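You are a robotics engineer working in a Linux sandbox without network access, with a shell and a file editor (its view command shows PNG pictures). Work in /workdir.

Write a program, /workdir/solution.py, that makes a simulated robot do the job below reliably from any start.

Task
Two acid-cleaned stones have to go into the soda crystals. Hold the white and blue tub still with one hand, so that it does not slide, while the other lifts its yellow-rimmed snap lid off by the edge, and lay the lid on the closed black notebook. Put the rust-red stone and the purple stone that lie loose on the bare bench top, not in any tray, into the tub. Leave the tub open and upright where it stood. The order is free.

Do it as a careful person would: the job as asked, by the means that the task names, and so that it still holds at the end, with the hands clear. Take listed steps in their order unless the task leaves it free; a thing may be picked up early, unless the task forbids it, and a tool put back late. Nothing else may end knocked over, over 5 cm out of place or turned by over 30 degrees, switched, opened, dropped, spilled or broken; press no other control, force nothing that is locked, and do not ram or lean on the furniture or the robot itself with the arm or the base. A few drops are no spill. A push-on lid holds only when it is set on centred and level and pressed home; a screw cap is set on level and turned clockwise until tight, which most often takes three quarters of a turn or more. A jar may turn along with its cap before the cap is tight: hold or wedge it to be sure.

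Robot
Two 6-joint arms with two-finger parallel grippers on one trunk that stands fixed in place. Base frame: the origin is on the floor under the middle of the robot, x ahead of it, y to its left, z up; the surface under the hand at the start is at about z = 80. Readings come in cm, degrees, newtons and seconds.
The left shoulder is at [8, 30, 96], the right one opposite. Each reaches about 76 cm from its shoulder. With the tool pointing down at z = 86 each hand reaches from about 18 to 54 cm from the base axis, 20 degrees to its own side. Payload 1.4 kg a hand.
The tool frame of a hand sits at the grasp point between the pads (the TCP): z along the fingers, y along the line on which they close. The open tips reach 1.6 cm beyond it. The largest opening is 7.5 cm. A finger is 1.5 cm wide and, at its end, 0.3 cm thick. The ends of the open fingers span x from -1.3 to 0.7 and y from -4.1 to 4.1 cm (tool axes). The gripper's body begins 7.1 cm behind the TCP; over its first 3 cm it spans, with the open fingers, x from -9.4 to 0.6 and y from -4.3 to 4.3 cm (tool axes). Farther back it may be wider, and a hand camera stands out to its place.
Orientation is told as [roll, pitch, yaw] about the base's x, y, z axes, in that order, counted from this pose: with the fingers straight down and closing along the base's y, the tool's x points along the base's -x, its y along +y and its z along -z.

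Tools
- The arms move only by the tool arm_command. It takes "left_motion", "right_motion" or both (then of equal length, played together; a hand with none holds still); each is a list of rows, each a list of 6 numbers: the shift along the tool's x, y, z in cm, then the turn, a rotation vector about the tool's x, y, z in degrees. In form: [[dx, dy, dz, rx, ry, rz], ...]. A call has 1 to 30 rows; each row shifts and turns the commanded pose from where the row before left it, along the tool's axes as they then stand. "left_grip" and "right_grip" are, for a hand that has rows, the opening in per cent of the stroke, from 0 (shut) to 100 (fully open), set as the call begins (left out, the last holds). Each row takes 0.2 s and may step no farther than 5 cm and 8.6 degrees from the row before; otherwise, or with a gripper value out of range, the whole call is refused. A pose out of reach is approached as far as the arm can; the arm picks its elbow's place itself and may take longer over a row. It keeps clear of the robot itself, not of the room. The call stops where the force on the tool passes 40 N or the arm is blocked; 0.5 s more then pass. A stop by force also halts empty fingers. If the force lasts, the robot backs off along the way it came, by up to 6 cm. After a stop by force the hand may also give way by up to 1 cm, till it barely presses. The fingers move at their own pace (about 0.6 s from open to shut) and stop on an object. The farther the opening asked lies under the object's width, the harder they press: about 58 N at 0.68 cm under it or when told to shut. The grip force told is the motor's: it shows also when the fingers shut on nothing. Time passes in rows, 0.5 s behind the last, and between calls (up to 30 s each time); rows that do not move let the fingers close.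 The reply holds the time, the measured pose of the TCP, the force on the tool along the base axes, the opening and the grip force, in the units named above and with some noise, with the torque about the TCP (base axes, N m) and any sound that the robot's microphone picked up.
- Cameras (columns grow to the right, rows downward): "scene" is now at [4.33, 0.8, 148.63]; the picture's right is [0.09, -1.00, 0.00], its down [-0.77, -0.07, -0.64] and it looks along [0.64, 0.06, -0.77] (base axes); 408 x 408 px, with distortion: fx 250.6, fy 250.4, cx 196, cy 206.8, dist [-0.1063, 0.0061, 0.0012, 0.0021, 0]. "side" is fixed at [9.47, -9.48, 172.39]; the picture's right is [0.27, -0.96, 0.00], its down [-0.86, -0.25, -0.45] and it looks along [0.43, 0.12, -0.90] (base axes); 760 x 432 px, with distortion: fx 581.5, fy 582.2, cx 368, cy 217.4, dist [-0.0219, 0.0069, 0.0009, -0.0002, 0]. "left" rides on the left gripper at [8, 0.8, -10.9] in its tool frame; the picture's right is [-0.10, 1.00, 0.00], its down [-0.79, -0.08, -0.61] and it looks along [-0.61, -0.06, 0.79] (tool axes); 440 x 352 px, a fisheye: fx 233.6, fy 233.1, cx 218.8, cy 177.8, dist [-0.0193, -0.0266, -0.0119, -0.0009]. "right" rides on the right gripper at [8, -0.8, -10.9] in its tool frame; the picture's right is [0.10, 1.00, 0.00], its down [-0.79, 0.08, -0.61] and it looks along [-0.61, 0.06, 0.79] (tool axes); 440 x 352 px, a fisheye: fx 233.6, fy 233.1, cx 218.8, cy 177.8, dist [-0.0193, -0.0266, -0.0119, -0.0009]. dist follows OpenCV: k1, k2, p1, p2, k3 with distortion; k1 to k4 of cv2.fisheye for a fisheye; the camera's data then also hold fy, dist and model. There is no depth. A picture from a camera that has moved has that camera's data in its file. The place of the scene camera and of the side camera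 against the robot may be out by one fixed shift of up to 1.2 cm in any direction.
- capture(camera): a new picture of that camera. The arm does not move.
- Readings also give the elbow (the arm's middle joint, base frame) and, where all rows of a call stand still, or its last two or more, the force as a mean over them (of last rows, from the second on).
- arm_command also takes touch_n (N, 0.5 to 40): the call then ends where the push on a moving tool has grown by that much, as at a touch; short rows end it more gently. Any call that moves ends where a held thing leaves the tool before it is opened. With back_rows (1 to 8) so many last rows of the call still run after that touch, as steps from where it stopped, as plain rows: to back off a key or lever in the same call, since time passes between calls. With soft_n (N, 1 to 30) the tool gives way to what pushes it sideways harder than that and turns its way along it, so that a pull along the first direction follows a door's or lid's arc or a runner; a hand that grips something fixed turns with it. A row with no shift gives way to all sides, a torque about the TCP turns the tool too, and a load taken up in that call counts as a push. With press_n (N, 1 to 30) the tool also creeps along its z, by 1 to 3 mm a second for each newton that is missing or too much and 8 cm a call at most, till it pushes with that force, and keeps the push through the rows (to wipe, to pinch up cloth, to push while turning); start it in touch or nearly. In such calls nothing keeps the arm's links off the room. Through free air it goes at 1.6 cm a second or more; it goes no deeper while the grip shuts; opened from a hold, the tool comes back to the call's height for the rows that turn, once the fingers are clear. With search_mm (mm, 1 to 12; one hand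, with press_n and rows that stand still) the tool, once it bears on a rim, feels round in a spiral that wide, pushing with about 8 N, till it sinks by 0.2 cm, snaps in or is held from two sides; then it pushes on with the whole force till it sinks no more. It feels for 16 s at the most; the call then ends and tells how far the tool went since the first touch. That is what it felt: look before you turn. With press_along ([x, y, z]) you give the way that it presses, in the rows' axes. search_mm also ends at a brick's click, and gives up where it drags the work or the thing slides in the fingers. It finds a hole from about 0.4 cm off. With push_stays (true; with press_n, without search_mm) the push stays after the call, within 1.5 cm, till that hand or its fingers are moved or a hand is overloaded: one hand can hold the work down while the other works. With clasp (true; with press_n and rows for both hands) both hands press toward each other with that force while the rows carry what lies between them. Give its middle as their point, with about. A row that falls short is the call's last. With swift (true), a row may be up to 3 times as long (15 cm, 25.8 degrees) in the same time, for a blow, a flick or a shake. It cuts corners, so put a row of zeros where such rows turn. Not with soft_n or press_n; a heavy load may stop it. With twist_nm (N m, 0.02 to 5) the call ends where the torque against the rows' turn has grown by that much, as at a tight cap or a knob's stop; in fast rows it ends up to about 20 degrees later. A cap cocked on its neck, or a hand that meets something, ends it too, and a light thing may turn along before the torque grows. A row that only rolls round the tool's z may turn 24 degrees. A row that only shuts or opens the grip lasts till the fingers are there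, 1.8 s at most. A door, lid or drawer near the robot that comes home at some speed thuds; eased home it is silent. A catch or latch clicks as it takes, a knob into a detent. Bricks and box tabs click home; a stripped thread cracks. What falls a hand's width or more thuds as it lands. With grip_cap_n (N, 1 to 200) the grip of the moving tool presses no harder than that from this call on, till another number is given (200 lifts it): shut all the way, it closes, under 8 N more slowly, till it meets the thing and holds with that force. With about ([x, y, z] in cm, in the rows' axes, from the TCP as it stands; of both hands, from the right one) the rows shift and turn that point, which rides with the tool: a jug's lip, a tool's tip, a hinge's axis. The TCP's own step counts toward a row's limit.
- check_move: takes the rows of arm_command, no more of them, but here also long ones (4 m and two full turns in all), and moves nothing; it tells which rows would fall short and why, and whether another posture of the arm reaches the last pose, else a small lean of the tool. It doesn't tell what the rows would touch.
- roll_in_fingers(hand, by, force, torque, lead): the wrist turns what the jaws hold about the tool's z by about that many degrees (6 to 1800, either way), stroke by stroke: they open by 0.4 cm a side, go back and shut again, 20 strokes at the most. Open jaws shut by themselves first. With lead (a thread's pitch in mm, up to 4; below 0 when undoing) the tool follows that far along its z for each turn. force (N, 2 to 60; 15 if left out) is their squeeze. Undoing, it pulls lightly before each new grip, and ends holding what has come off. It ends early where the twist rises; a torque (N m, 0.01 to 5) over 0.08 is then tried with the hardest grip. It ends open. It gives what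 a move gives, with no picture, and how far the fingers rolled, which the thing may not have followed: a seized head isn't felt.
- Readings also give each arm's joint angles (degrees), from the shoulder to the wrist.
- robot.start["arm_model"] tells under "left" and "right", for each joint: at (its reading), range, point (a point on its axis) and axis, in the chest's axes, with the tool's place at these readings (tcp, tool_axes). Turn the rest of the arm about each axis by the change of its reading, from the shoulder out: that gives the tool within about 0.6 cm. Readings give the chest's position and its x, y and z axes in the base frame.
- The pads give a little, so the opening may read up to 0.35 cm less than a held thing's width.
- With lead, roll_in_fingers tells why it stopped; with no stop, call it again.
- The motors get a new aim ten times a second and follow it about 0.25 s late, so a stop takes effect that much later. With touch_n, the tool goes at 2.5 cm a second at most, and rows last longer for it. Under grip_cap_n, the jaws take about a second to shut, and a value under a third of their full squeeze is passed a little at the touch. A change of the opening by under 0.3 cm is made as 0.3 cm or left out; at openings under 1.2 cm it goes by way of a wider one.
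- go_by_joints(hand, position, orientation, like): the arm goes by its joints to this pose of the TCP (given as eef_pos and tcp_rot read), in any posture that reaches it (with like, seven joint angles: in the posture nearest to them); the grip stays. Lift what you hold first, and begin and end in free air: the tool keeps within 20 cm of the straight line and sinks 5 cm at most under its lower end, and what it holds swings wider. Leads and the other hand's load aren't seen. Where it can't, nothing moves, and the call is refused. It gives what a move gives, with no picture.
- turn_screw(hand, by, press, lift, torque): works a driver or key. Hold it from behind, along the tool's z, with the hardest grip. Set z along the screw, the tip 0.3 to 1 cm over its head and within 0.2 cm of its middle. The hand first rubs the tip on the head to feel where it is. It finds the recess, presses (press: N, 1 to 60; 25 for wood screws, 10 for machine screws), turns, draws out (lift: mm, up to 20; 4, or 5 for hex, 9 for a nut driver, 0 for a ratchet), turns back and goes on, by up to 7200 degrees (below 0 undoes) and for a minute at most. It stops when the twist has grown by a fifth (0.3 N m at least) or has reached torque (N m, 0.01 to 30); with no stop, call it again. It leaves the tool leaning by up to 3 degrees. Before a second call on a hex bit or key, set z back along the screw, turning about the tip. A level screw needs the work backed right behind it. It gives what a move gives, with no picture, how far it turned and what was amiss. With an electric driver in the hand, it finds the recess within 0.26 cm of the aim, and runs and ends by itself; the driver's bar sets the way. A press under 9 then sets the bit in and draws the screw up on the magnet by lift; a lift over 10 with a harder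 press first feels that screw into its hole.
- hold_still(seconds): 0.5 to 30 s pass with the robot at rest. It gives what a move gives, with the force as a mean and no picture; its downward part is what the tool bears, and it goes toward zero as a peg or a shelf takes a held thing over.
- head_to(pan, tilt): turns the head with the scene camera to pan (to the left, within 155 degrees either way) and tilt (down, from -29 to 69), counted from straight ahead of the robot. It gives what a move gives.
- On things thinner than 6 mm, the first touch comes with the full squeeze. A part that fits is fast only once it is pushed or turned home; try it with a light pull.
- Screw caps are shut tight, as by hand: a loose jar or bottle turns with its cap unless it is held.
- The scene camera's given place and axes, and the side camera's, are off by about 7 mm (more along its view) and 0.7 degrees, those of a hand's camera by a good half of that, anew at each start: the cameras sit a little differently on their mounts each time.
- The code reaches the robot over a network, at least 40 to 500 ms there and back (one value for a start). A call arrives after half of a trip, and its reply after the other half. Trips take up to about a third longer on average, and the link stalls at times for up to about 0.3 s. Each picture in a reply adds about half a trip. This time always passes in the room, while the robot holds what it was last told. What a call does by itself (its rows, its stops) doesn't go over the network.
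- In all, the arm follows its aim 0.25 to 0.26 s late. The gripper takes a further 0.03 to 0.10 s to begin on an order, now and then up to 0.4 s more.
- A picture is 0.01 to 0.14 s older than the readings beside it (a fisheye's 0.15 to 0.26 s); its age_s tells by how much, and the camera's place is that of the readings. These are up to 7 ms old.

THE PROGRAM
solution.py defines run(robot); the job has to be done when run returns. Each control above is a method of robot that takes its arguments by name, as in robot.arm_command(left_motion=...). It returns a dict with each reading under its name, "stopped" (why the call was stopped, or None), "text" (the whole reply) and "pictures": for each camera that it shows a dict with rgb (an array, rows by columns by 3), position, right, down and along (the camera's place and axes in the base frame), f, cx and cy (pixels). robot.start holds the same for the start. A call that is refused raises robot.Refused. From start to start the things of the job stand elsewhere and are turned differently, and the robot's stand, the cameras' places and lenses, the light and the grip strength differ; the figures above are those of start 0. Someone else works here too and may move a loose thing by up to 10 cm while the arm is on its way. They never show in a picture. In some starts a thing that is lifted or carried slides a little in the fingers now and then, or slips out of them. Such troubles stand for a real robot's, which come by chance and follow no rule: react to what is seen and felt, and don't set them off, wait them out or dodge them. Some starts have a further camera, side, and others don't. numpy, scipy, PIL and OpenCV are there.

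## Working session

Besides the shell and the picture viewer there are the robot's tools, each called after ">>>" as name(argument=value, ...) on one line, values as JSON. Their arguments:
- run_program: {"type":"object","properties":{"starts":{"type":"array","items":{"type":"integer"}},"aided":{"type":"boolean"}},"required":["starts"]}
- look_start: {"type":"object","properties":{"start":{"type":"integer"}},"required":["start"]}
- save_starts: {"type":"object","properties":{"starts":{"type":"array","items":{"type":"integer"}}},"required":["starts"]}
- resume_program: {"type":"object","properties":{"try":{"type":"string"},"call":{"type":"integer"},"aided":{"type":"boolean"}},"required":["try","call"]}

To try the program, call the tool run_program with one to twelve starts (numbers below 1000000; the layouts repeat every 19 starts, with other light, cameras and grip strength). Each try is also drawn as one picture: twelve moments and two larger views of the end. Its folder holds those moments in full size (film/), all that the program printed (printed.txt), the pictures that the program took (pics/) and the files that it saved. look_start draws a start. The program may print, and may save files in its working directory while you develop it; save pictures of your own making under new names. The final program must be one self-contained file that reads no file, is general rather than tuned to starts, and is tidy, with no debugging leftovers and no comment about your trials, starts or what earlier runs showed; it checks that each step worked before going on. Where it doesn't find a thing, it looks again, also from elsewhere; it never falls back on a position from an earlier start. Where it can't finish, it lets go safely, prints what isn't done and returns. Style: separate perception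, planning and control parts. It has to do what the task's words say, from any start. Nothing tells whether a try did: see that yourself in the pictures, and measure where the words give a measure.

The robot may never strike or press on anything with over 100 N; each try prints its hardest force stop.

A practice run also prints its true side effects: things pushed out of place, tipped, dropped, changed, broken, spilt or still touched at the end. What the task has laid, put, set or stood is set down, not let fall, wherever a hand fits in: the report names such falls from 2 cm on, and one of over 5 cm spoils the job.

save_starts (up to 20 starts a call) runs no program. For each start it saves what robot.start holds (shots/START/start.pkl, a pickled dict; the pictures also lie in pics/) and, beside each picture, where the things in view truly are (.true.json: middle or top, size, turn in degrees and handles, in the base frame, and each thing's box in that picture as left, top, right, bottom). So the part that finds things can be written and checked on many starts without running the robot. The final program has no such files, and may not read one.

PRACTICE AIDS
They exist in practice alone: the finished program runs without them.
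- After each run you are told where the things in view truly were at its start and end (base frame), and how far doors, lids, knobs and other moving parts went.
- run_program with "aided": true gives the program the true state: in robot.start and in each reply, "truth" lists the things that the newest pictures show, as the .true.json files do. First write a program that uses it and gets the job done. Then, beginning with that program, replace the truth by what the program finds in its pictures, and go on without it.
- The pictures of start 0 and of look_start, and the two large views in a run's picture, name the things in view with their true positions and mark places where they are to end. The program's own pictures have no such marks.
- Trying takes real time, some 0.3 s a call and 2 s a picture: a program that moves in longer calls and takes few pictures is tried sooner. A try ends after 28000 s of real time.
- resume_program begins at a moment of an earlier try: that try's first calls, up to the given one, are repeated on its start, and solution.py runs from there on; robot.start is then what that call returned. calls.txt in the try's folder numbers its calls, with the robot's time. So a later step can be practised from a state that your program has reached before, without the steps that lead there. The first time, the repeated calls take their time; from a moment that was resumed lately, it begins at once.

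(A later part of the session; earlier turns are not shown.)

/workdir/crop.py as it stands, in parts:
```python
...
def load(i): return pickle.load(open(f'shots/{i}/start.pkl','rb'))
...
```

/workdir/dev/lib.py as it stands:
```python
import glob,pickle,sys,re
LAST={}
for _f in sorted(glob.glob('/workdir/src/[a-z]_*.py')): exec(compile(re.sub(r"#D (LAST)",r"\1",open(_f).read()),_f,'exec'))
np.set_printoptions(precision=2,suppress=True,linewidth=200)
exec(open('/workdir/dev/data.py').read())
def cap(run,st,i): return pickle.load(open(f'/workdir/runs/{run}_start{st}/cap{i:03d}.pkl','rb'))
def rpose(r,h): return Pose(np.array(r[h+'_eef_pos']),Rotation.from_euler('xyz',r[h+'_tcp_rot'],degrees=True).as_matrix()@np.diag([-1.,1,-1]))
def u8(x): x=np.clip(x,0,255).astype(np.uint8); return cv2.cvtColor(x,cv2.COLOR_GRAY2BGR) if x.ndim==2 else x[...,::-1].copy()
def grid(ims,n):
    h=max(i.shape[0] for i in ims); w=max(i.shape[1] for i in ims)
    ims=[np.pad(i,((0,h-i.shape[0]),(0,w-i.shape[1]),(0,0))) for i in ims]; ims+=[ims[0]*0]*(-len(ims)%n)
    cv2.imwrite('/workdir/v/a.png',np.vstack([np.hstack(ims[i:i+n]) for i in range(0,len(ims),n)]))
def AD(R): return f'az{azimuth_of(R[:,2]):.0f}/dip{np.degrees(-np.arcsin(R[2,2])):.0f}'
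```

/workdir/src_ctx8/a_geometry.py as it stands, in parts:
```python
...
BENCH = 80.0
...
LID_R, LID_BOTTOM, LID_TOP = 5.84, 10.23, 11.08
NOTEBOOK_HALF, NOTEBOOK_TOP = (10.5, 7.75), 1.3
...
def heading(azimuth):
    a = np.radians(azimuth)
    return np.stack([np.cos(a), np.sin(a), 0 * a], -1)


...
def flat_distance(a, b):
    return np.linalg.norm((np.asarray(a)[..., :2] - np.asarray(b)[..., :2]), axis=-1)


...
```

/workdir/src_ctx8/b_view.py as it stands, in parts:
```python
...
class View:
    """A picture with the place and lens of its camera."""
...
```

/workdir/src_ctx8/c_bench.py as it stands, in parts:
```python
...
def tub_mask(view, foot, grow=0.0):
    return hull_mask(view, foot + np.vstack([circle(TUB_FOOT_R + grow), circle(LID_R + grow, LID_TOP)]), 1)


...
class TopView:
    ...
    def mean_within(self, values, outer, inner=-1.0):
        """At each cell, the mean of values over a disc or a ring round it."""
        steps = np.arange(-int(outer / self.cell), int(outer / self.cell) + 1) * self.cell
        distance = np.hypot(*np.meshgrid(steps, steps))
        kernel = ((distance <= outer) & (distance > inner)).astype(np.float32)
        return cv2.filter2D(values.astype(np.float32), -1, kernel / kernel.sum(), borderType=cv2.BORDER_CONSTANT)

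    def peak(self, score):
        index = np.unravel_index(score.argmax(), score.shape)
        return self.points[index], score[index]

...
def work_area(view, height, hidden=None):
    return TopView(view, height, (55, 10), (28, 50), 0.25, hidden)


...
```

View /workdir/v/a.png

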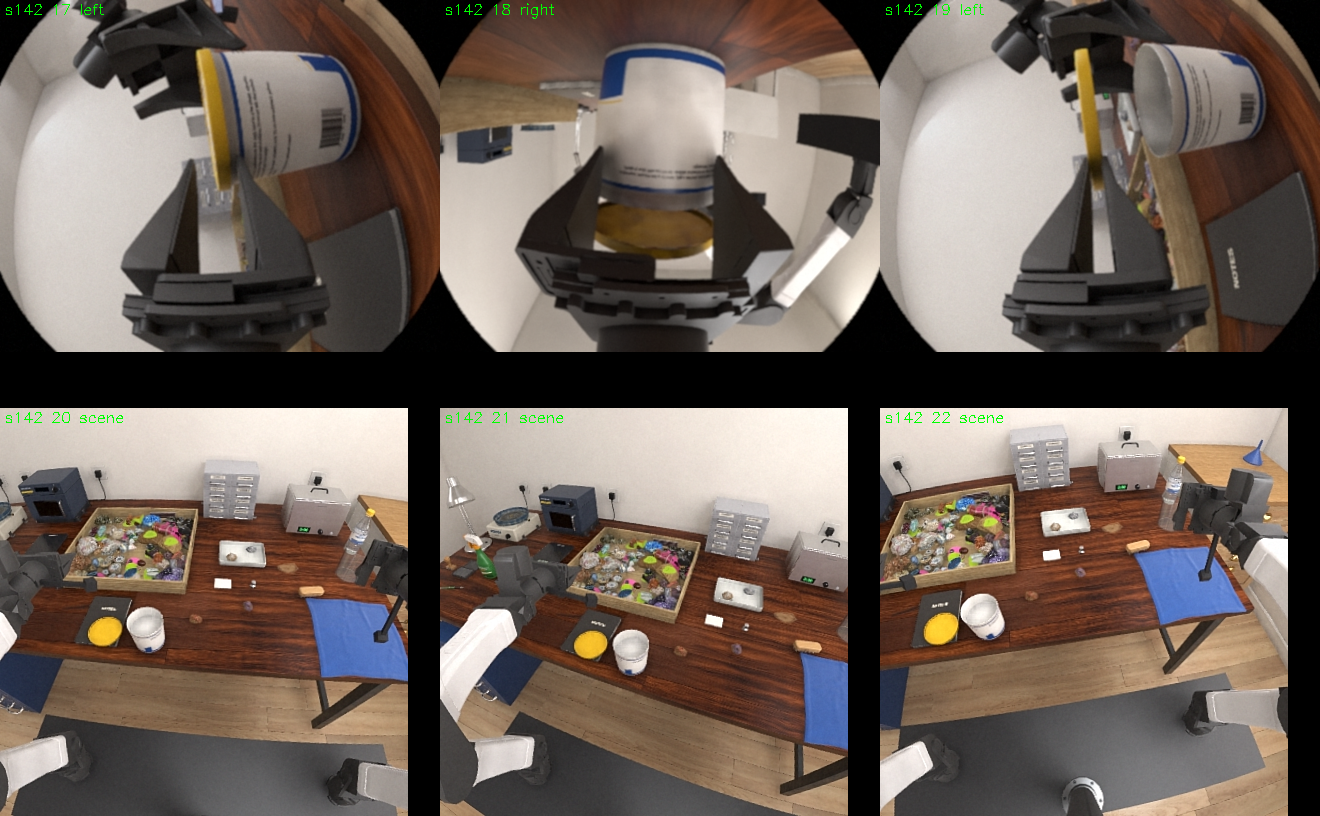

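```bash
cd /workdir && cat src/g_plan.py
```

```text
def hand_points(opening):
    """Points on the gripper and its camera, in tool axes."""
    points = []
    for side in (-1, 1):
        for z in (1.6, 0.8, 0.0, -1.0, -2.0, -3.0, -3.6, -4.2, -4.8, -5.5):
            for x, thick in zip(np.linspace(0.7, z - 2.4, 4), np.linspace(np.interp(z, (-5.3, -1.2, 1.6), (2.2, 0.6, 0.3)), 0.4, 4)):
                points.append((x, side * (opening / 2 + thick), z))
    points += [(x, y, z) for x in (-9.4, -6, -3, 0.6) for y in (-4.5, 0, 4.5) for z in (-6.5, -10, -14)]
    points += [(x, y, z) for x in (3.5, 6.5, 9.6) for y in (-2, 2) for z in (-9.3, -12.5)]
    return np.array(points)


def clearance(pose, opening, cylinders):
    """The least distance between the hand and upright cylinders (x, y, radius, height)."""
    cylinders = cylinders[flat_distance(cylinders, pose.p) < 25]
    points = (pose.p + hand_points(opening) @ pose.R.T)[:, None]
    beside = flat_distance(points, cylinders) - cylinders[:, 2]
    above = points[..., 2] - BENCH - cylinders[:, 3]
    inside = np.minimum(np.maximum(beside, above), 0)
    return (np.hypot(np.maximum(beside, 0), np.maximum(above, 0)) + inside).min(initial=99.0)


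def cylinder(place, radius, height):
    return np.array([[place[0], place[1], radius, height]])


def stone_cylinder(stone):
    return cylinder(stone.place, STONE_R + 0.2, STONE_HEIGHT)


def notebook_cylinders(notebook):
    """The notebook with the lid on it."""
    grid = product(*(np.linspace(1.5 - half, half - 1.5, 8) for half in NOTEBOOK_HALF), [0])
    return np.vstack([cylinder(notebook.p + notebook.R @ point, 2.0, NOTEBOOK_TOP + 1) for point in grid])


def shifted(cylinders, by):
    return cylinders + np.r_[by[:2], 0, 0]


# Poses at the tub are given in its own frame: the origin under its middle, z along its axis.
# Phi is the azimuth of a place on its wall.

def brace_pose(azimuth, dip, gap=0.0):
    """The open fingers as a V round the wall, just clear of the lid's skirt."""
    height = LID_BOTTOM - 0.1 - 0.6 * np.tan(np.radians(45 + dip))
    distance = np.sqrt(wall_radius(height) ** 2 - (FULL_OPENING / 2) ** 2) + 0.34 + gap
    R = aim(azimuth, dip)
    return Pose(UP * height - heading(azimuth) * distance - R @ [-0.9, 0, 1.6], R)


def brace_lookout(brace):
    return Pose(UP * 17 - heading(brace.azimuth) * 15, aim(brace.azimuth, brace.dip + 16))


def thumb_tip(pose, opening):
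    """The corner of the lower fingertip that bears on the wall."""
    return pose.p + pose.R @ [0.7, -np.sign(pose.R[2, 1]) * (opening / 2 + 0.3), 1.6]


def thumb_pose(phi, dip, gap=0.0, height=8.8):
    """The shut fingers, one above the other, with a corner at the wall under the skirt.

    They are rolled so that the upper one, as they open, rises just clear of the wall into the skirt."""
    rolled = [aim(phi - 180 + THUMB_SLANT, dip, roll) for roll in np.arange(-120, -60, 0.5)]
    R = min(rolled, key=lambda R: abs(np.sign(R[2, 1]) * R[:, 1] @ heading(phi) - np.sin(np.radians(7.0))))
    return Pose(heading(phi) * (wall_radius(height) + gap) + UP * height - thumb_tip(Pose(np.zeros(3), R), 0.0), R)


def thumb_seated(thumb, pose, opening):
    """Whether the fingertip, at pose in the tub's frame, bears on the wall at the place meant."""
    tip = thumb_tip(pose, opening)
    return abs(azimuth_of(tip) - thumb.phi) < 9 and 7.9 < tip[2] < 9.6


def thumb_lookout(thumb):
    azimuth = thumb.phi - 180 + THUMB_SLANT
    return Pose(UP * 17 - heading(azimuth - 10) * 14, aim(azimuth, 24, -90))


def pinch_pose(phi, dip, radius, height):
    """The fingers, one above the other, with the middle between their tips at radius and height."""
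    R = aim(phi - 175, dip, -90)
    return Pose(heading(phi) * radius + UP * height - 1.6 * R[:, 2], R)


Brace = namedtuple("Brace", "azimuth dip")
Thumb = namedtuple("Thumb", "phi dip")
Pinch = namedtuple("Pinch", "phi dip")
OpeningPlan = namedtuple("OpeningPlan", "brace thumb pinch")


def plan_opening(left, right, left_foot, right_foot, obstacles, tried=()):
    """From where the right hand braces the tub, and where the left one pries and then pinches the lid.

    The two hands are to push as nearly in line as they can, and unlike the plans tried.
    Each arm has its own reading of the tub's foot; the obstacles are given from the foot."""
    def fits(arm, foot, opening, poses):
        return (min(clearance(moved(pose, BENCH * UP), opening, obstacles) for pose in poses[:2]) > 0.5
                and arm.reaches([moved(pose, foot) for pose in poses]))

    @cache
    def pries(thumb):
        pose = thumb_pose(*thumb)
        return (fits(left, left_foot, 2.0, [pose, thumb_pose(*thumb, 3.0), thumb_lookout(thumb)])
                and left.can_press(moved(pose, left_foot), -CLAMP_FORCES[-1] * heading(thumb.phi), np.zeros(3)))

    @cache
    def pinches(pinch):
        return fits(left, left_foot, 2.6, [pinch_pose(*pinch, *place) for place in ((5.5, 11), (9, 11), (9, 16))])

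    @cache
    def braces(brace):
        pose, push = brace_pose(*brace), heading(brace.azimuth)
        return (fits(right, right_foot, FULL_OPENING, [pose, brace_pose(*brace, 4.0), brace_lookout(brace)])
                and right.can_press(moved(pose, right_foot), CLAMP_FORCES[-1] * push, 5.7 * push))

    def cost(pair):
        brace, thumb = pair
        again = sum(abs(plan.thumb.phi - thumb.phi) < 6 for plan in tried)
        return thumb.phi - brace.azimuth + abs(thumb.phi - 92) / 8 + (thumb.dip - 8) / 4 + (24 - brace.dip) / 4 + 4 * again

    thumbs = [Thumb(*values) for values in product(range(68, 101, 4), (8, 12, 16, 20))]
    pairs = [(Brace(thumb.phi - slack, dip), thumb) for thumb in thumbs for slack in range(0, 29, 4) for dip in (24, 20, 16)]
    for brace, thumb in sorted(pairs, key=cost):
        if braces(brace) and pries(thumb):
            options = (Pinch(thumb.phi + more, dip) for dip in (8, 12, 16, 20) for more in (16, 8, 24, 0, 32, 40))
            pinch = next(filter(pinches, options), None)
            if pinch:
                return OpeningPlan(brace, thumb, pinch)
    raise Trouble("the tub stands where the two hands can't take it between them")


def lay_pose(azimuth, height):
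    """In the notebook's levelled frame: the TCP at height over the cover, the lid sloping down from it over the middle."""
    return Pose(UP * (NOTEBOOK_TOP + height) - LID_AHEAD * np.cos(np.radians(30)) * heading(azimuth), aim(azimuth, 30, -90))


def plan_lay(left, notebook, clutter):
    """The azimuth from which the left hand lays the lid down with most room."""
    def merit(azimuth):
        return min(clearance(moved(lay_pose(azimuth, 2), notebook.p), 2.4, clutter), 3) - abs(azimuth + 45) / 60

    for azimuth in sorted(range(-75, 16, 15), key=merit, reverse=True):
        if left.reaches([moved(lay_pose(azimuth, height), notebook.p) for height in (2, 8, 18)]):
            return azimuth
    raise Trouble("the notebook lies out of the left hand's reach")


def grasp_pose(stone, R):
    """The open fingers round a stone with this middle, their tips just above the bench.

    They reach a little past it, since a stone that is taken short is squeezed out."""
    tcp = stone + 0.7 * heading(azimuth_of(R[:, 2])) - R @ HELD_STONE
    tcp[2] = stone[2] - STONE_HEIGHT / 2 + 0.1 - (R @ [0.7, 0, 1.6])[2]
    return Pose(tcp, R)


def place_after_touch(eye, stone, bench):
    """Where a stone that was seen from eye lies, now that the fingers have met the bench at this height.

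    Fingers that meet it late are tipped up, and then the camera has placed the stone short."""
    place = at_height(eye, stone, bench + STONE_HEIGHT / 2)
    return place + 0.9 * np.clip(BENCH + 0.2 - bench, -0.5, 1.2) * heading(azimuth_of(place - eye))


def lookout(place, R, height, back):
    """Above a place and short of it by back, or by as much as keeps it well inside the hand camera's picture.

    The higher the hand, the flatter it has to be held."""
    azimuth, dip = azimuth_of(R[:, 2]), np.degrees(np.arcsin(-R[2, 2]))
    dip = min(dip, 55) if height > 10 else dip
    eye = aim(0, dip) @ HAND_CAMERA
    back = max(back, (height + eye[2]) / np.tan(np.radians(dip - 9)) + eye[0])
    return Pose(place + UP * height - heading(azimuth) * back, aim(azimuth, dip))


def stone_lookouts(stone, R):
    return [lookout(stone, R, 15, 6), lookout(stone, R, 7, 3)]


Grasp = namedtuple("Grasp", "merit R opening")


def plan_grasp(arm, stone, obstacles, tried=()):
    """How to take a stone with most room for the hand, unlike the tool axes tried; None if it is out of reach."""
    options = []
    for dip, offset, opening in product((68, 60, 52, 46, 41, 37), range(-70, 71, 10), (FULL_OPENING, 6.5)):
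        R = aim(arm.bearing(stone) + offset, dip)
        grasp = grasp_pose(stone, R)
        path = [grasp, moved(grasp, 3 * UP), stone_lookouts(stone, R)[1]]
        room = min(clearance(pose, opening, obstacles) for pose in path)
        cost = (68 - dip) / 16 + max(44 - dip, 0) / 5 + abs(offset) / 70 + (FULL_OPENING - opening)
        cost += 2 * sum(np.linalg.norm(turn_vector(R.T @ other)) < 0.4 for other in tried)
        options.append(Grasp(2 * min(room, 2.5) + 5 * min(room - 0.5, 0) - cost, R, opening))
    for option in sorted(options, key=lambda option: -option.merit):
        beyond = grasp_pose(stone + 1.3 * unit(stone - arm.points[0]) - 1.5 * UP, option.R)
        if arm.reaches([beyond, moved(beyond, 5 * UP)] + stone_lookouts(stone, option.R)):
            return option
    return None


Release = namedtuple("Release", "height pose")


def tub_lookout(R):
    return lookout(TUB_HEIGHT * UP, R, 9.5, 4)


def plan_release(arm, foot, width):
    """Where in the tub to let go of a stone: as low as the wall allows. None if the arm can't get inside."""
    azimuth, sway = arm.bearing(foot), 0.4
    spots = np.array([heading(azimuth) * ahead + UP * height
                      for height in np.arange(5.6, TUB_HEIGHT - 1.0, 0.1) for ahead in np.arange(-1, 1.7, 0.2)])
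    options = []
    for dip in (72, 66, 61, 56, 52, 48, 44, 40, 35):
        R = aim(azimuth, dip)
        points = spots[:, None] + (hand_points(width + RELEASE_GAP + 2 * sway) - HELD_STONE) @ R.T
        radius, above = np.hypot(points[..., 0], points[..., 1]), np.maximum(points[..., 2] - TUB_HEIGHT, 0)
        inside = np.maximum(wall_radius(points[..., 2] - above) - 0.15 - radius, 0)
        room = np.hypot(above, np.where(radius < 8, inside, radius - 8)).min(1)
        if room.max() > 0.5:
            spot = spots[np.where(room > 0.5, spots[:, 2] - room, np.inf).argmin()]
            options.append(Release(spot[2], Pose(spot - R @ HELD_STONE, R)))
    for option in sorted(options, key=lambda option: option.height):
        beyond = moved(option.pose, foot + heading(azimuth))
        if arm.reaches([beyond, over_rim(beyond, foot), moved(tub_lookout(beyond.R), foot)]):
            return option
    return None


def over_rim(pose, foot=np.zeros(3)):
    return Pose(np.r_[pose.p[:2], foot[2] + TUB_HEIGHT + 3.6], pose.R)


def search_lookouts(arms, foot):
    """Pairs of an arm and a pose from which its camera sees a part of the bench, first the part behind the tub."""
    for spot in [foot + 13 * heading(azimuth_of(foot))] + [np.array([x, y, BENCH]) for y in (-12, 12, 36, -36) for x in (44, 62)]:
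        for arm in sorted(arms, key=lambda arm: flat_distance(spot, arm.kinematics.points[0])):
            pose = lookout(spot, aim(arm.kinematics.bearing(spot), 55), 20, 13)
            if arm.kinematics.reaches([pose]):
                yield arm, spot, pose
                break


def plan_handover(giver, taker, near, obstacles, front):
    """A free place on the bench at which one arm can leave a stone for the other, and the giver's axes there."""
    places = [np.array([x, y, near[2]]) for x in np.arange(max(44, front + 8), 62, 3) for y in range(-21, 25, 3)]
    for free in (12, 8):
        for place in sorted(places, key=lambda place: flat_distance(place, near) + flat_distance(place, taker.points[0]) * 1.5):
            if (flat_distance(obstacles, place) - obstacles[:, 2]).min() > free:
                plans = [plan_grasp(arm, place, obstacles) for arm in (giver, taker)]
                if all(plans) and min(plan.merit for plan in plans) > 3:
                    return place, plans[0].R
    raise Trouble("there is no free place that both hands reach")
```

```bash
cd /workdir && echo "lifted (distinct starts):"; grep -l "lifted" runs/*/dbg.txt | sed 's/.*start//; s/\/.*//' | sort -n | uniq | tr '\n' ' '; echo; echo "lifted tries: $(grep -l lifted runs/*/dbg.txt | wc -l)"; grep -H "STOP.*held thing" runs/*/dbg.txt | cut -c1-260; echo; grep -H "has lost" runs/*/dbg.txt | cut -c1-120 | tail -40
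```

```text
lifted (distinct starts):
0 1 2 3 4 5 6 7 8 9 11 13 16 20 25 116 117 118 119 121 124 126 127 128 129 131 132 133 134 135 137 138 139 141 142 144 146 149 
lifted tries: 54
runs/033_start0/dbg.txt:[37] STOP stopped in row 11 (left hand): the held thing left the tool; the commanded pose is now the | T[46.9 15.8 85.4]/0 J[48.2 14.7 82.6]/162
runs/033_start0/dbg.txt:[50] STOP stopped in row 11 (left hand): the held thing left the tool; the commanded pose is now the | T[50.2 15.8 85.4]/0 J[50.9 14.4 82.2]/154 F[52.0 17.5 82.9]/138
runs/047_start4/dbg.txt:[45] STOP stopped in row 3 (right hand): the held thing left the tool; the commanded pose is now the | J[55.5 16.1 83.0]/6 F[65.9 -7.0 81.4]/0
runs/047_start8/dbg.txt:[50] STOP stopped in row 11 (right hand): the held thing left the tool; the commanded pose is now th | T[50.2 3.8 85.4]/0 J[51.2 3.8 82.6]/16 F[51.0 6.6 83.3]/82
runs/049_start142/dbg.txt:[19] STOP stopped in row 6 (left hand): the held thing left the tool; the commanded pose is now the | L[46.5 37.2 81.8]/180

runs/035_start4/dbg.txt:[59] TROUBLE the right hand has lost the purple stone 
runs/038_start7/dbg.txt:[21] TROUBLE the left hand has lost the lid 
runs/038_start7/dbg.txt:[36] TROUBLE the left hand has lost the lid 
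runs/038_start7/dbg.txt:[52] TROUBLE the left hand has lost the lid 
runs/038_start7/dbg.txt:[68] TROUBLE the left hand has lost the lid 
runs/038_start7/dbg.txt:[81] TROUBLE the left hand has lost the lid 
runs/038_start7/dbg.txt:[95] TROUBLE the left hand has lost the lid 
runs/038_start7/dbg.txt:[111] TROUBLE the left hand has lost the lid 
runs/038_start7/dbg.txt:[127] TROUBLE the left hand has lost the lid 
runs/043_start2/dbg.txt:[42] TROUBLE the left hand has lost the purple stone 
runs/043_start2/dbg.txt:[58] TROUBLE the right hand has lost the purple stone 
runs/047_start1/dbg.txt:[63] TROUBLE the left hand has lost the purple stone 
runs/047_start1/dbg.txt:[68] TROUBLE the left hand has lost the purple stone 
runs/047_start13/dbg.txt:[39] TROUBLE the left hand has lost the purple stone 
runs/047_start13/dbg.txt:[58] TROUBLE the right hand has lost the rust-red stone 
runs/047_start13/dbg.txt:[64] TROUBLE the left hand has lost the rust-red stone 
runs/047_start13/dbg.txt:[70] TROUBLE the left hand has lost the rust-red stone 
runs/047_start16/dbg.txt:[27] TROUBLE the right hand has lost the rust-red stone 
runs/047_start2/dbg.txt:[41] TROUBLE the left hand has lost the purple stone 
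runs/047_start2/dbg.txt:[49] TROUBLE the right hand has lost the purple stone 
runs/047_start4/dbg.txt:[56] TROUBLE the right hand has lost the purple stone 
runs/047_start4/dbg.txt:[61] TROUBLE the right hand has lost the purple stone 
runs/047_start8/dbg.txt:[50] TROUBLE the right hand has lost the purple stone | J[51.2 3.8 82.6]/15 F[51.0 6.6 83.2]/81
runs/048_start119/dbg.txt:[38] TROUBLE the right hand has lost the purple stone 
runs/048_start129/dbg.txt:[44] TROUBLE the left hand has lost the purple stone 
runs/049_start142/dbg.txt:[19] TROUBLE the left hand has lost the lid 
```

```bash
cd /workdir && cat src/a_geometry.py src/d_tub.py
```

```text
"""Open the soda tub with two hands, lay its lid on the notebook and put the two loose stones in.

Lengths are in cm, angles in degrees and forces in N unless a name says otherwise.
"""
from collections import namedtuple
from functools import cache
from itertools import product

import cv2
import numpy as np
from scipy import ndimage
from scipy.optimize import least_squares
from scipy.spatial.transform import Rotation

# ======================================================================================
# The things of the job, and geometry
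# ======================================================================================

BENCH = 80.0
TUB_HEIGHT, TUB_FOOT_R, TUB_RIM_R = 10.7, 5.0, 5.53
STRIPE_HEIGHT = 9.5
LID_R, LID_BOTTOM, LID_TOP = 5.84, 10.23, 11.08
NOTEBOOK_HALF, NOTEBOOK_TOP = (10.5, 7.75), 1.3
STONE_HEIGHT, STONE_R = 2.8, 2.05
STONES = ("rust-red stone", "purple stone")
FULL_OPENING, RELEASE_GAP, HIGHEST_RELEASE = 7.5, 1.0, 8.2
HELD_STONE = np.array([-0.1, 0.0, 0.7])  # its middle, in tool axes
HAND_CAMERA = np.array([8.0, 0.0, -10.9])  # in tool axes
CLAMP_FORCES = (21, 25, 29, 32)
THUMB_SLANT = 30  # between the prying fingers and the tub's radius
LID_AHEAD = 7.0  # from the TCP to the middle of the held lid
UP = np.array([0.0, 0.0, 1.0])

Pose = namedtuple("Pose", "p R")


class Trouble(Exception):
    """A step did not work out."""


class Stuck(Exception):
    """Trying again would be of no use."""


def unit(v):
    return np.asarray(v, float) / np.linalg.norm(v)


def turn(vector):
    """Rotation matrix of a rotation vector in radians."""
    return cv2.Rodrigues(np.asarray(vector, float))[0]


def turn_vector(matrix):
    return Rotation.from_matrix(matrix).as_rotvec()


def at_height(eye, point, height):
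    """Where the ray from eye through point meets a level plane."""
    return eye + (point - eye) * (height - eye[2]) / (point[2] - eye[2])


def heading(azimuth):
    a = np.radians(azimuth)
    return np.stack([np.cos(a), np.sin(a), 0 * a], -1)


def azimuth_of(v):
    return np.degrees(np.arctan2(v[1], v[0]))


def flat_distance(a, b):
    return np.linalg.norm((np.asarray(a)[..., :2] - np.asarray(b)[..., :2]), axis=-1)


def aim(azimuth, dip, roll=0.0):
    """Tool axes with the fingers pointing along azimuth, dip below level; roll 0 has the camera below."""
    ahead, c, s = heading(azimuth), np.cos(np.radians(dip)), np.sin(np.radians(dip))
    z, x = ahead * c - UP * s, -ahead * s - UP * c
    return np.c_[x, np.cross(z, x), z] @ turn([0, 0, np.radians(roll)])


def upright(place, yaw=0.0):
    return Pose(np.array([place[0], place[1], BENCH]), turn(UP * np.radians(yaw)))


def levelled(pose):
    """The frame with the same origin and z axis, but not turned about it."""
    return Pose(pose.p, turn(np.cross(UP, pose.R[:, 2])))


def moved(pose, shift):
    return Pose(pose.p + shift, pose.R)


def within(frame, pose):
    """A pose given in the base frame, as seen from frame."""
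    return Pose((pose.p - frame.p) @ frame.R, frame.R.T @ pose.R)


def placed(frame, pose):
    """A pose given in frame, as seen from the base."""
    return Pose(frame.p + frame.R @ pose.p, frame.R @ pose.R)


def lean_between(frame, other):
    return np.degrees(np.linalg.norm(frame.R[:, 2] - other.R[:, 2]))


def wall_radius(height):
    return TUB_FOOT_R + (TUB_RIM_R - TUB_FOOT_R) * height / TUB_HEIGHT



Edges = namedtuple("Edges", "points along outward tone thin")
Fit = namedtuple("Fit", "pose share")
YELLOW, RED, BRIGHT, DARK, GREY = range(5)


def tub_edges(eye, state):
    """The edges of the "shut", "ajar" or "open" tub that are seen from eye, all in the tub's frame."""
    radial = circle(1.0, count=72)
    distance, parts = np.hypot(*eye[:2]), []

    def add(points, along, outward, tone, seen, thin=False, under_lid=False):
        if under_lid and state != "open" and eye[2] > LID_BOTTOM:
            share = (LID_BOTTOM - 0.25 - points[:, 2:]) / (eye[2] - points[:, 2:])
            seen = seen & (flat_distance(points + (eye - points) * share, np.zeros(2)) > LID_R)
        vectors = [np.broadcast_to(v, points.shape)[seen] for v in (points, along, outward)]
        parts.append(vectors + [np.full(seen.sum(), tone), np.full(seen.sum(), thin)])

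    def ring(radius, height, outward, tone, facing=(-9, 9), **options):
        cosine = (radial @ eye - radius) / distance
        add(radial * radius + UP * height, np.cross(UP, radial), outward, tone,
            (cosine > facing[0]) & (cosine < facing[1]), **options)

    if state == "shut":
        ring(LID_R, LID_BOTTOM, -UP, YELLOW, (0.15, 9))
        if eye[2] > LID_TOP:
            ring(LID_R - 0.04, LID_TOP, radial, YELLOW, (-9, 0))
        else:
            ring(LID_R - 0.04, LID_TOP, UP, YELLOW, (0.15, 9))
        if eye[2] - LID_TOP > 0.3 * distance:
            ring(4.88, 10.92, -radial, YELLOW)
            ring(4.26, 10.92, radial, RED)
    if state == "open":
        ring(TUB_RIM_R, TUB_HEIGHT, radial, BRIGHT, (-9, 0))
        ring(TUB_RIM_R - 0.08, TUB_HEIGHT, radial, DARK, (0.15, 9), thin=True)
    ring(wall_radius(STRIPE_HEIGHT), STRIPE_HEIGHT, UP, RED, (0.2, 9), thin=True, under_lid=True)
    ring(TUB_FOOT_R, 0.0, -UP, BRIGHT, (0.2, 9), under_lid=True)
    if wall_radius(eye[2]) < 0.9 * distance:
        heights = np.linspace(1, 8.5, 12)[:, None]
        for side in (-1, 1):
            out = heading(azimuth_of(eye) + side * np.degrees(np.arccos(wall_radius(eye[2]) / distance)))
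            add(out * wall_radius(heights) + UP * heights, UP + 0.05 * out, out, BRIGHT, np.ones(12, bool), under_lid=True)
    return Edges(*(np.concatenate(column) for column in zip(*parts)))


def notebook_edges(eye):
    """The notebook's outline as seen from eye, in its own frame."""
    points, along, outward = [], [], []
    for index, out in enumerate(heading(np.arange(0, 360, 90))):
        half, length = NOTEBOOK_HALF[index % 2], NOTEBOOK_HALF[1 - index % 2]
        for step in np.arange(1 - length, length - 0.9, 0.6):
            points.append(out * half + np.cross(UP, out) * step + UP * NOTEBOOK_TOP * (eye @ out < half))
            along.append(np.cross(UP, out))
            outward.append(out)
    return Edges(np.array(points), np.array(along), np.array(outward), np.full(len(points), GREY), np.zeros(len(points), bool))


class EdgeFinder:
    """Finds the pose of an upright thing by fitting its edges to one picture."""

    def __init__(self, view, model, hidden=None):
        self.view, self.model = view, model
        red, green, blue = np.moveaxis(view.rgb, -1, 0)
        self.tones = [green - blue, red.copy(), blue.copy(), -green, blue - red]
        self.hidden = np.zeros(red.shape, np.float32) if hidden is None else hidden.astype(np.float32)

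    def edges(self, pose):
        """The edges in view, and for each point its pixel and the directions along and across the edge there."""
        edges = self.model((self.view.p - pose.p) @ pose.R)
        at, ahead, outside = (self.view.project(pose.p + (edges.points + 0.05 * step) @ pose.R.T)
                              for step in (0, edges.along, edges.outward))
        along = (ahead - at) / (np.linalg.norm(ahead - at, axis=1, keepdims=True) + 1e-9)
        across = along[:, ::-1] * [-1, 1]
        return edges, at, along, across * np.sign(((outside - at) * across).sum(1, keepdims=True))

    def shown(self, pixels, border=3):
        return self.view.sees(pixels, border) & (sample(self.hidden, pixels) < 0.1)

    def guesses(self, near, reach, heights):
        """Near itself, and the shifts of it within reach whose outline matches best."""
        edges, _, _, across = self.edges(near)
        width = 0.4 * self.view.focal[0] / np.linalg.norm(near.p - self.view.p)
        steps = np.arange(-reach, reach + 0.1, 0.6)
        places = near.p + np.stack(np.meshgrid(steps, steps, heights), -1).reshape(-1, 3)
        score = np.zeros(len(places))
        for tone in (YELLOW, BRIGHT, GREY):
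            chosen = np.flatnonzero(edges.tone == tone)[::2]
            if len(chosen):
                image = cv2.GaussianBlur(self.tones[tone], (0, 0), 0.7 * width)
                pixels = self.view.project(places[:, None] + edges.points[chosen] @ near.R.T)
                inner, outer = (sample(image, pixels + side * width * across[chosen]) for side in (-1, 1))
                score += (np.clip(inner - outer, -20, 40) * self.shown(pixels, width + 2)).sum(1)
        yield near
        for _ in range(4):
            place = places[score.argmax()]
            score[np.linalg.norm(places - place, axis=1) < 2.5] = -np.inf
            yield Pose(place, near.R)

    def match(self, pose, width):
        """Model points, the edge pixels found within width of them, their normals, and how many were sought."""
        edges, at, along, across = self.edges(pose)
        steps = np.arange(-width - 2, width + 2.1, 0.5)
        lines = at[:, None] + steps[:, None] * across[:, None]
        profile = np.zeros(lines.shape[:2])
        for tone in set(edges.tone):
            mine = edges.tone == tone
            profile[mine] = np.mean([sample(self.tones[tone], lines[mine] + side * along[mine, None]) for side in (-1, 0, 1)], 0)
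        before, middle, after = profile[:, :-8], profile[:, 4:-4], profile[:, 8:]
        groove = np.where(np.minimum(before, after) > middle, (before + after) / 2, np.minimum(before, after)) - middle
        strength = np.where(edges.thin[:, None], groove, profile[:, 2:-6] - profile[:, 6:-2])
        best = np.clip(strength.argmax(1), 1, strength.shape[1] - 2)
        a, b, c = (strength[np.arange(len(best)), best + k] for k in (-1, 0, 1))
        offset = steps[best + 4] + 0.5 * np.clip(0.5 * (a - c) / np.minimum(a - 2 * b + c, -1e-6), -1, 1)
        found = at + offset[:, None] * across
        good = self.shown(at) & self.shown(found) & (b > 7) & (b >= a) & (b >= c)
        return edges.points[good], found[good], across[good], max(self.shown(at).sum(), 0.6 * len(at))

    def fit(self, guess, free):
        """The pose next to guess, and the share of edges that agree; the first free ones of 3 shifts and 3 turns vary."""
        def changed(change):
            change = np.r_[change, np.zeros(6 - free)]
            return Pose(guess.p + change[:3], turn(change[3:]) @ guess.R)

        def misses(change):
            pose = changed(change)
            return np.r_[((self.view.project(pose.p + points @ pose.R.T) - found) * across).sum(1), 5 * pose.R[:2, 2]]

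        change = np.zeros(free)
        for width in (8, 5, 3, 2, 2):
            points, found, across, sought = self.match(changed(change), width)
            if len(points) < 15:
                return Fit(guess, 0.0)
            change = least_squares(misses, change, loss="cauchy", f_scale=max(0.5, width / 4), max_nfev=25).x
        pose = changed(change)
        return Fit(pose, (abs(misses(change)[:-2]) < 1).sum() / sought * (pose.R[2, 2] > np.cos(np.radians(10))))

    def search(self, near, reach, free=5):
        """The best fit within reach of near. A middling one is tried again from poses round it."""
        guesses = self.guesses(near, reach, [-2.0, 0.0, 2.0] if free > 2 else [0.0])
        best = max((self.fit(guess, free) for guess in guesses), key=lambda fit: fit.share)
        for change in np.vstack([np.eye(3), -np.eye(3)]) if free > 3 else []:
            if best.share < 0.9:
                R = turn(0.06 * change * [1, 1, 0]) @ best.pose.R
                guess = Pose(best.pose.p + 9 * (best.pose.R - R)[:, 2] + change * UP, R)
                best = max(best, self.fit(guess, free), key=lambda fit: fit.share)
        return best


def find_tub(view, state, near, reach, hidden=None, free=5, least=0.5):
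    """The tub's frame, within reach of the pose near; None if it isn't seen."""
    fit = EdgeFinder(view, lambda eye: tub_edges(eye, state), hidden).search(near, reach, free)
    #D LAST['share']=fit.share
    return fit.pose if fit.share > least else None


def fit_notebook(view, near, reach, hidden):
    """The notebook's frame, within reach of the pose near; None if it isn't seen."""
    fit = EdgeFinder(view, notebook_edges, hidden).search(near, reach, 6)
    #D LAST['share']=fit.share
    return fit.pose if fit.share > 0.45 else None


Scene = namedtuple("Scene", "foot covered lid notebook stones clutter front")


def find_standing_tub(view, last_foot):
    """The tub's foot, and whether the lid lies on it."""
    lid = find_lid(view, BENCH + LID_TOP)
    tub = None if lid is None else find_tub(view, "shut", upright(lid), 1.2, free=2, least=0.56)
    if tub is not None:
        return tub.p, True
    tub = None if last_foot is None else find_tub(view, "open", upright(last_foot), 12, free=2, least=0.4)
    if tub is None:
        raise Trouble("the tub isn't seen")
    return tub.p, False


def read_scene(view, last_foot):
    """All that the head camera tells about the bench; lid is the loose lid's middle, or None."""
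    foot, covered = find_standing_tub(view, last_foot)
    hidden = tub_mask(view, foot, 0.2)
    lid = None if covered else find_lid(view, BENCH + NOTEBOOK_TOP + LID_TOP - LID_BOTTOM)
    notebook = find_notebook(view, hidden, lid)
    if notebook is None:
        raise Trouble("the notebook isn't seen")
    corners = np.array(list(product((-1, 1), (-1, 1), (0, 1)))) * np.r_[np.add(NOTEBOOK_HALF, 1), 2.5]
    hidden = hidden | hull_mask(view, notebook.p + corners @ notebook.R.T)
    top = work_area(view, BENCH + STONE_HEIGHT / 2, hidden)
    return Scene(foot, covered, lid, notebook, find_stones(top), find_clutter(top), bench_front(top))


def lid_on_notebook(scene):
    return scene.lid is not None and (abs((scene.lid - scene.notebook.p) @ scene.notebook.R)[:2] < np.subtract(NOTEBOOK_HALF, 4)).all()
```

```bash
cd /workdir && cp -r src src_ctx9 && ls dev && cat dev/build.sh && cat dev/dbg*.py 2>/dev/null | head -70; cat dev/data.py
```

```text
base0.py
base1.py
build.sh
cam.py
caps.py
data.py
dbg.py
kin.py
last.sh
lib.py
log.sh
mk.sh
multi.py
new1.py
outl.py
picks.sh
pry.sh
set1
sheet.py
stat.py
sub.py
sum.sh
t1.py
t10.py
t11.py
t12.py
t13.py
t14.py
t15.py
t16.py
t17.py
t18.py
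t19.py
t2.py
t20.py
t21.py
t22.py
t23.py
t24.py
t25.py
t26.py
t27.py
t28.py
t29.py
t3.py
t30.py
t31.py
t32.py
t33.py
t34.py
t35.py
t36.py
t37.py
t4.py
t40.py
t41.py
t42.py
t43.py
t44.py
t45.py
t46.py
t47.py
t48.py
t5.py
t6.py
t7.py
t8.py
t9.py
tubfit.py
x.py
xp.py
#!/bin/bash
# build.sh [extra file]: dev build with logging;  build.sh final: the program alone
cd /workdir
if [ "$1" = final ]; then cat src/[a-z]_*.py | grep -v '^ *#D ' > solution.py
else cat src/[a-z]_*.py dev/dbg.py $1 | sed 's/^\( *\)#D /\1/' > solution.py; fi
python3 -m py_compile solution.py

# ---- development only
import pickle as _pk
np.set_printoptions(precision=2,suppress=True,linewidth=200)
_LOG=[]; TRUTH={}
_call=Link.call
def _logged(self,control,**a):
    r=_call(self,control,**a)
    for t in r.get('truth') or []: TRUTH[t['name']]=t
    if control=='capture':
        _LOG.append(dict(cam=a['camera'],pic=r['pictures'][a['camera']],r={k:v for k,v in self.readings.items() if k!='pictures'},truth=r.get('truth')))
        _pk.dump(_LOG[-1],open(f'cap{len(_LOG)-1:03d}.pkl','wb'))
    if r.get('stopped'): D('  STOP',r['stopped'][:90])
    for l in r['text'].splitlines():
        if 'short by' in l: D('  SHORT',l[:5],l[l.find('(')+1:][:90])
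        elif l.startswith('heard') and 'pop' not in l: D('  ',l[:100])
    return r
Link.call=_logged
_out=open('dbg.txt','w'); _old={}
def D(*a):
    t=''
    for k,n in (('T','soda crystals tub'),('L','lid'),('J','field-found jasper'),('F','field-found fluorite'),('N','notebook')):
        if n in TRUTH:
            v=(TRUTH[n]['centre'],TRUTH[n].get('tilt'))
            if _old.get(k)!=v: t+=f' {k}{v[0]}/{v[1]}'.replace(', ',' '); _old[k]=v
    print(f'[{len(_LOG)-1}]',*[f'{x:.2f}' if isinstance(x,float) else ' '.join(str(x).split()) for x in a],'|'+t if t else '',file=_out,flush=True)
LAST={}
def AD(R): return f'az{azimuth_of(R[:,2]):.0f}/dip{np.degrees(-np.arcsin(R[2,2])):.0f}'
def THUMB(job,tub):
    P=within(tub,job.left.pose); t=thumb_tip(P,job.left.opening); up=np.sign(P.R[2,1])*P.R[:,1]; r=job.link.readings
    D(f'  thumb w{job.left.opening} phi{azimuth_of(t):.0f} gap{np.hypot(*t[:2])-wall_radius(t[2]):.2f} h{t[2]:.2f} lean{np.degrees(np.arcsin(up@heading(azimuth_of(t)))):.1f}',np.round(r['left_ft_force']),np.round(r['right_ft_force']))
def HELD(arm,tub,kind):
    n='field-found '+('fluorite' if kind.startswith('purple') else 'jasper')
    if n in TRUTH:
        P=within(tub,arm.pose); T=np.array(TRUTH['soda crystals tub']['centre'])-UP*5.35
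        D('HELD',(np.array(TRUTH[n]['centre'])-T-P.p)@P.R)
import json,glob,pickle
def start(n):
    S=pickle.load(open(f'/workdir/shots/{n}/start.pkl','rb')); T={}
    for f in glob.glob(f'/workdir/shots/{n}/pics/*.true.json'):
        d=json.load(open(f)); d=d if isinstance(d,list) else d.get('things') or list(d.values())[0]
        for t in d: T[t['name']]=t
    return S,T
```

```bash
cd /workdir && cat > dev/t50.py <<'E'
exec(open('/workdir/dev/lib.py').read())
import os
def find_lid2(view, height):
    top = work_area(view, height)
    yellow = (top.blue < -0.45) & (top.green > -0.35) & (top.light > top.wood_light + 0.3)
    pale = (top.light > top.wood_light + 0.6) & (abs(top.blue) < 0.25)
    out=[]
    for inner in (pale, yellow):
        out.append(top.peak(top.mean_within(yellow, 5.8, 5.1) * top.mean_within(inner, 3.5)))
    return out
def nb(view,hidden,lid,val):
    top = work_area(view, BENCH + NOTEBOOK_TOP, hidden)
    black = top.valid & (top.green > -0.2) & (abs(top.blue) < 0.17) & (top.light < top.wood_light + 0.75)
    if lid is not None:
        black = np.where(flat_distance(top.points, lid) < LID_R + 0.8, val, black)
    best, reach = (None, 0.), int(16 / top.cell)
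    offsets = np.stack(np.meshgrid(*[np.arange(-reach, reach + 1) * top.cell] * 2, indexing="ij"), -1)
    for yaw in range(0, 180, 6):
        beyond = (abs(offsets @ heading(np.array([yaw, yaw + 90]))[:, :2].T) - NOTEBOOK_HALF).max(-1)
        cover, margin = beyond < 0, (beyond > 0) & (beyond < 2)
        kernel = (cover / cover.sum() - margin / margin.sum()).astype(np.float32)
        place, score = top.peak(cv2.filter2D(black.astype(np.float32), -1, kernel, borderType=cv2.BORDER_CONSTANT))
        best = max(best, (np.r_[place[:2], yaw], score), key=lambda item: item[1])
    return best
def one(f):
    C=pickle.load(open(f,'rb'))
    if C['cam']!='scene' or not C['truth']: return
    T={t['name']:t for t in C['truth']}
    if 'lid' not in T or 'notebook' not in T or 'soda crystals tub' not in T: return
    L=np.array(T['lid']['centre']); N=np.array(T['notebook']['centre']); U=np.array(T['soda crystals tub']['centre'])
    view=View(C['pic'],np.zeros(3))
    a,b=find_lid2(view,82.15)
    lid=max(a,b,key=lambda x:x[1])
    hidden=tub_mask(view,np.r_[U[:2],80],0.2)
    low=L[2]<84
    s=f"{f[14:]} L{L} up {a[1]:.2f} down {b[1]:.2f} {b[0][:2]} err {(lid[0]-L)[:2] if low else ''}"
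    for val in (0.8,0.5):
        p,sc=nb(view,hidden,lid[0] if low else None,val); s+=f" | {p[:2]-N[:2]} {sc:.2f}"
    return low,b[1],s
from multiprocessing import Pool
fs=sorted(glob.glob('/workdir/runs/04[789]_start*/cap*.pkl'))
R=[r for r in Pool(8).map(one,fs) if r]
print(len(R))
for r in sorted(R,key=lambda r:-r[1])[:8]: print(r[2])
print('...'); 
for r in [r for r in sorted(R,key=lambda r:-r[1]) if '142' not in r[2]][:5]: print(r[2])
print('...')
for r in [r for r in R if r[0]][::9]: print(r[2])
E
time python3 dev/t50.py; nproc
```

```text
252
049_start142/cap020.pkl L[46.5 37.2 81.8] up 0.17 down 1.00 [46.5 35.5] err [ 0.  -1.7] | [-0.5  -2.75] 0.72 | [-0.25 -2.75] 0.62
049_start142/cap021.pkl L[46.5 37.2 81.8] up 0.16 down 1.00 [46.75 35.75] err [ 0.25 -1.45] | [ 0.  -2.5] 0.74 | [ 0.  -2.5] 0.63
049_start142/cap024.pkl L[46.5 37.2 81.8] up 0.17 down 1.00 [46.75 35.75] err [ 0.25 -1.45] | [ 0.  -2.5] 0.73 | [ 0.  -2.5] 0.63
049_start142/cap026.pkl L[46.5 37.2 81.8] up 0.17 down 1.00 [46.5 35.5] err [ 0.  -1.7] | [-0.5  -2.75] 0.72 | [-0.25 -2.75] 0.62
049_start142/cap027.pkl L[46.5 37.2 81.8] up 0.18 down 1.00 [46.75 35.75] err [ 0.25 -1.45] | [ 0.   -2.75] 0.73 | [ 0.  -2.5] 0.63
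049_start142/cap030.pkl L[46.5 37.2 81.8] up 0.18 down 1.00 [46.75 35.75] err [ 0.25 -1.45] | [ 0.  -2.5] 0.74 | [ 0.  -2.5] 0.64
049_start142/cap032.pkl L[46.5 37.2 81.8] up 0.17 down 1.00 [46.5 35.5] err [ 0.  -1.7] | [-0.5  -2.75] 0.72 | [-0.25 -2.75] 0.62
049_start142/cap033.pkl L[46.5 37.2 81.8] up 0.17 down 1.00 [46.75 35.75] err [ 0.25 -1.45] | [ 0.  -2.5] 0.73 | [ 0.  -2.5] 0.63
...
049_start137/cap002.pkl L[53.  16.8 90.6] up 0.48 down 0.10 [69.75 25.  ] err  | [-0.5  -2.25] 0.95 | [-0.5  -2.25] 0.95
049_start137/cap043.pkl L[46.7 34.4 81.8] up 0.95 down 0.07 [70.  25.5] err [-0.2  -1.65] | [-0.5  -2.25] 0.79 | [-0.5  -2.25] 0.66
049_start137/cap057.pkl L[46.7 34.4 81.8] up 0.95 down 0.07 [70.   25.75] err [-0.2  -1.65] | [-0.5  -2.25] 0.79 | [-0.5  -2.25] 0.66
049_start137/cap048.pkl L[46.7 34.4 81.8] up 0.96 down 0.07 [70.  25.5] err [-0.2  -1.65] | [-0.5  -2.25] 0.80 | [-0.5  -2.25] 0.66
049_start137/cap033.pkl L[46.7 34.4 81.8] up 0.95 down 0.07 [70.25 25.25] err [-0.2  -1.65] | [-0.5  -2.25] 0.80 | [-0.5  -2.25] 0.67
...
047_start0/cap023.pkl L[46.8 39.4 81.8] up 0.86 down 0.04 [71.25 31.5 ] err [ 0.95 -0.65] | [ 0.75 -1.25] 0.84 | [ 0.75 -1.25] 0.71
047_start1/cap059.pkl L[57.5 39.8 81.8] up 0.69 down 0.03 [53.75 37.25] err [-0.5  -1.55] | [-0.85 -2.1 ] 0.83 | [-0.85 -2.1 ] 0.70
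047_start13/cap040.pkl L[51.3 34.  81.8] up 0.77 down 0.05 [76.75 30.  ] err [-1.3   0.75] | [-1.5   0.25] 0.83 | [-1.5   0.25] 0.70
047_start16/cap030.pkl L[47.2 29.1 81.8] up 0.94 down 0.07 [75. 27.] err [-0.95  1.9 ] | [-1.4   1.15] 0.78 | [-1.4   1.15] 0.65
047_start2/cap050.pkl L[46.7 29.3 81.8] up 0.67 down 0.05 [72.75 24.75] err [1.3  2.45] | [1.25 2.  ] 0.80 | [1.25 2.  ] 0.67
047_start25/cap061.pkl L[56.8 34.5 81.8] up 0.63 down 0.03 [55.25 33.  ] err [0.7  0.75] | [0.6 0.4] 0.81 | [0.6 0.4] 0.68
047_start4/cap049.pkl L[46.7 34.1 81.8] up 0.63 down 0.04 [74.25 29.25] err [0.8 0.4] | [ 0.75 -0.25] 0.84 | [ 0.75 -0.25] 0.71
047_start6/cap077.pkl L[56.8 34.6 81.8] up 0.83 down 0.03 [53.75 31.75] err [-0.05 -0.85] | [-0.4  -1.75] 0.79 | [-0.4  -1.75] 0.66
047_start9/cap033.pkl L[51.4 39.  81.8] up 0.71 down 0.05 [77.75 31.  ] err [ 1.35 -0.5 ] | [ 1.25 -1.  ] 0.78 | [ 1.25 -1.  ] 0.65
048_start116/cap036.pkl L[46.6 29.3 81.8] up 0.65 down 0.04 [75.  23.5] err [ 0.9  -0.05] | [ 0.75 -0.5 ] 0.84 | [ 0.75 -0.5 ] 0.71
048_start116/cap045.pkl L[46.6 29.3 81.8] up 0.68 down 0.04 [74.75 23.5 ] err [0.9 0.2] | [ 0.75 -0.5 ] 0.84 | [ 0.75 -0.5 ] 0.71
048_start116/cap054.pkl L[46.6 29.3 81.8] up 0.67 down 0.04 [74.75 23.5 ] err [0.9 0.2] | [ 0.75 -0.5 ] 0.83 | [ 0.75 -0.5 ] 0.70
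048_start118/cap047.pkl L[46.8 34.2 81.8] up 0.70 down 0.04 [74.75 29.25] err [1.2 0.3] | [ 1.   -0.25] 0.80 | [ 1.   -0.25] 0.67
048_start121/cap043.pkl L[46.9 39.9 81.8] up 0.78 down 0.05 [69.25 32.75] err [-0.9  0.6] | [-0.9 -0.1] 0.83 | [-0.9 -0.1] 0.70
048_start126/cap037.pkl L[46.5 34.3 81.8] up 0.71 down 0.05 [69.75 28.25] err [-1.25  1.2 ] | [-1.5   0.75] 0.82 | [-1.5   0.75] 0.69
048_start128/cap038.pkl L[52.2 34.1 81.8] up 0.63 down 0.05 [78.  28.5] err [2.3 1.4] | [2. 1.] 0.79 | [2. 1.] 0.66
048_start131/cap022.pkl L[51.8 34.3 81.8] up 0.67 down 0.05 [78.   31.75] err [-1.05  2.2 ] | [-1.15  1.75] 0.78 | [-1.15  1.75] 0.65
049_start116/cap035.pkl L[46.7 29.6 81.8] up 0.64 down 0.04 [72. 22.] err [ 1.05 -0.1 ] | [ 0.85 -0.5 ] 0.84 | [ 0.85 -0.5 ] 0.71
049_start134/cap043.pkl L[56.8 39.4 81.8] up 0.75 down 0.03 [53.25 38.5 ] err [-0.05  0.35] | [-0.5  -0.25] 0.81 | [-0.5  -0.25] 0.68
049_start137/cap048.pkl L[46.7 34.4 81.8] up 0.96 down 0.07 [70.  25.5] err [-0.2  -1.65] | [-0.5  -2.25] 0.80 | [-0.5  -2.25] 0.66
049_start139/cap042.pkl L[57.1 34.6 81.8] up 0.56 down 0.03 [54.75 34.25] err [0.4 1.4] | [0.6 0.9] 0.80 | [0.6 0.9] 0.67
049_start142/cap023.pkl L[46.5 37.2 81.8] up 0.17 down 0.99 [46.5 35.5] err [ 0.  -1.7] | [-0.5  -2.75] 0.73 | [-0.25 -2.75] 0.63
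049_start142/cap032.pkl L[46.5 37.2 81.8] up 0.17 down 1.00 [46.5 35.5] err [ 0.  -1.7] | [-0.5  -2.75] 0.72 | [-0.25 -2.75] 0.62
049_start142/cap041.pkl L[46.5 37.2 81.8] up 0.17 down 1.00 [46.5 35.5] err [ 0.  -1.7] | [-0.5  -2.75] 0.73 | [-0.25 -2.75] 0.62
049_start146/cap032.pkl L[51.3 34.1 81.8] up 0.77 down 0.06 [79.  27.5] err [ 0.95 -1.1 ] | [ 0.35 -1.75] 0.79 | [ 0.35 -1.75] 0.66
2
real	1m27.672s
user	1m30.961s
sys	0m4.685s
```

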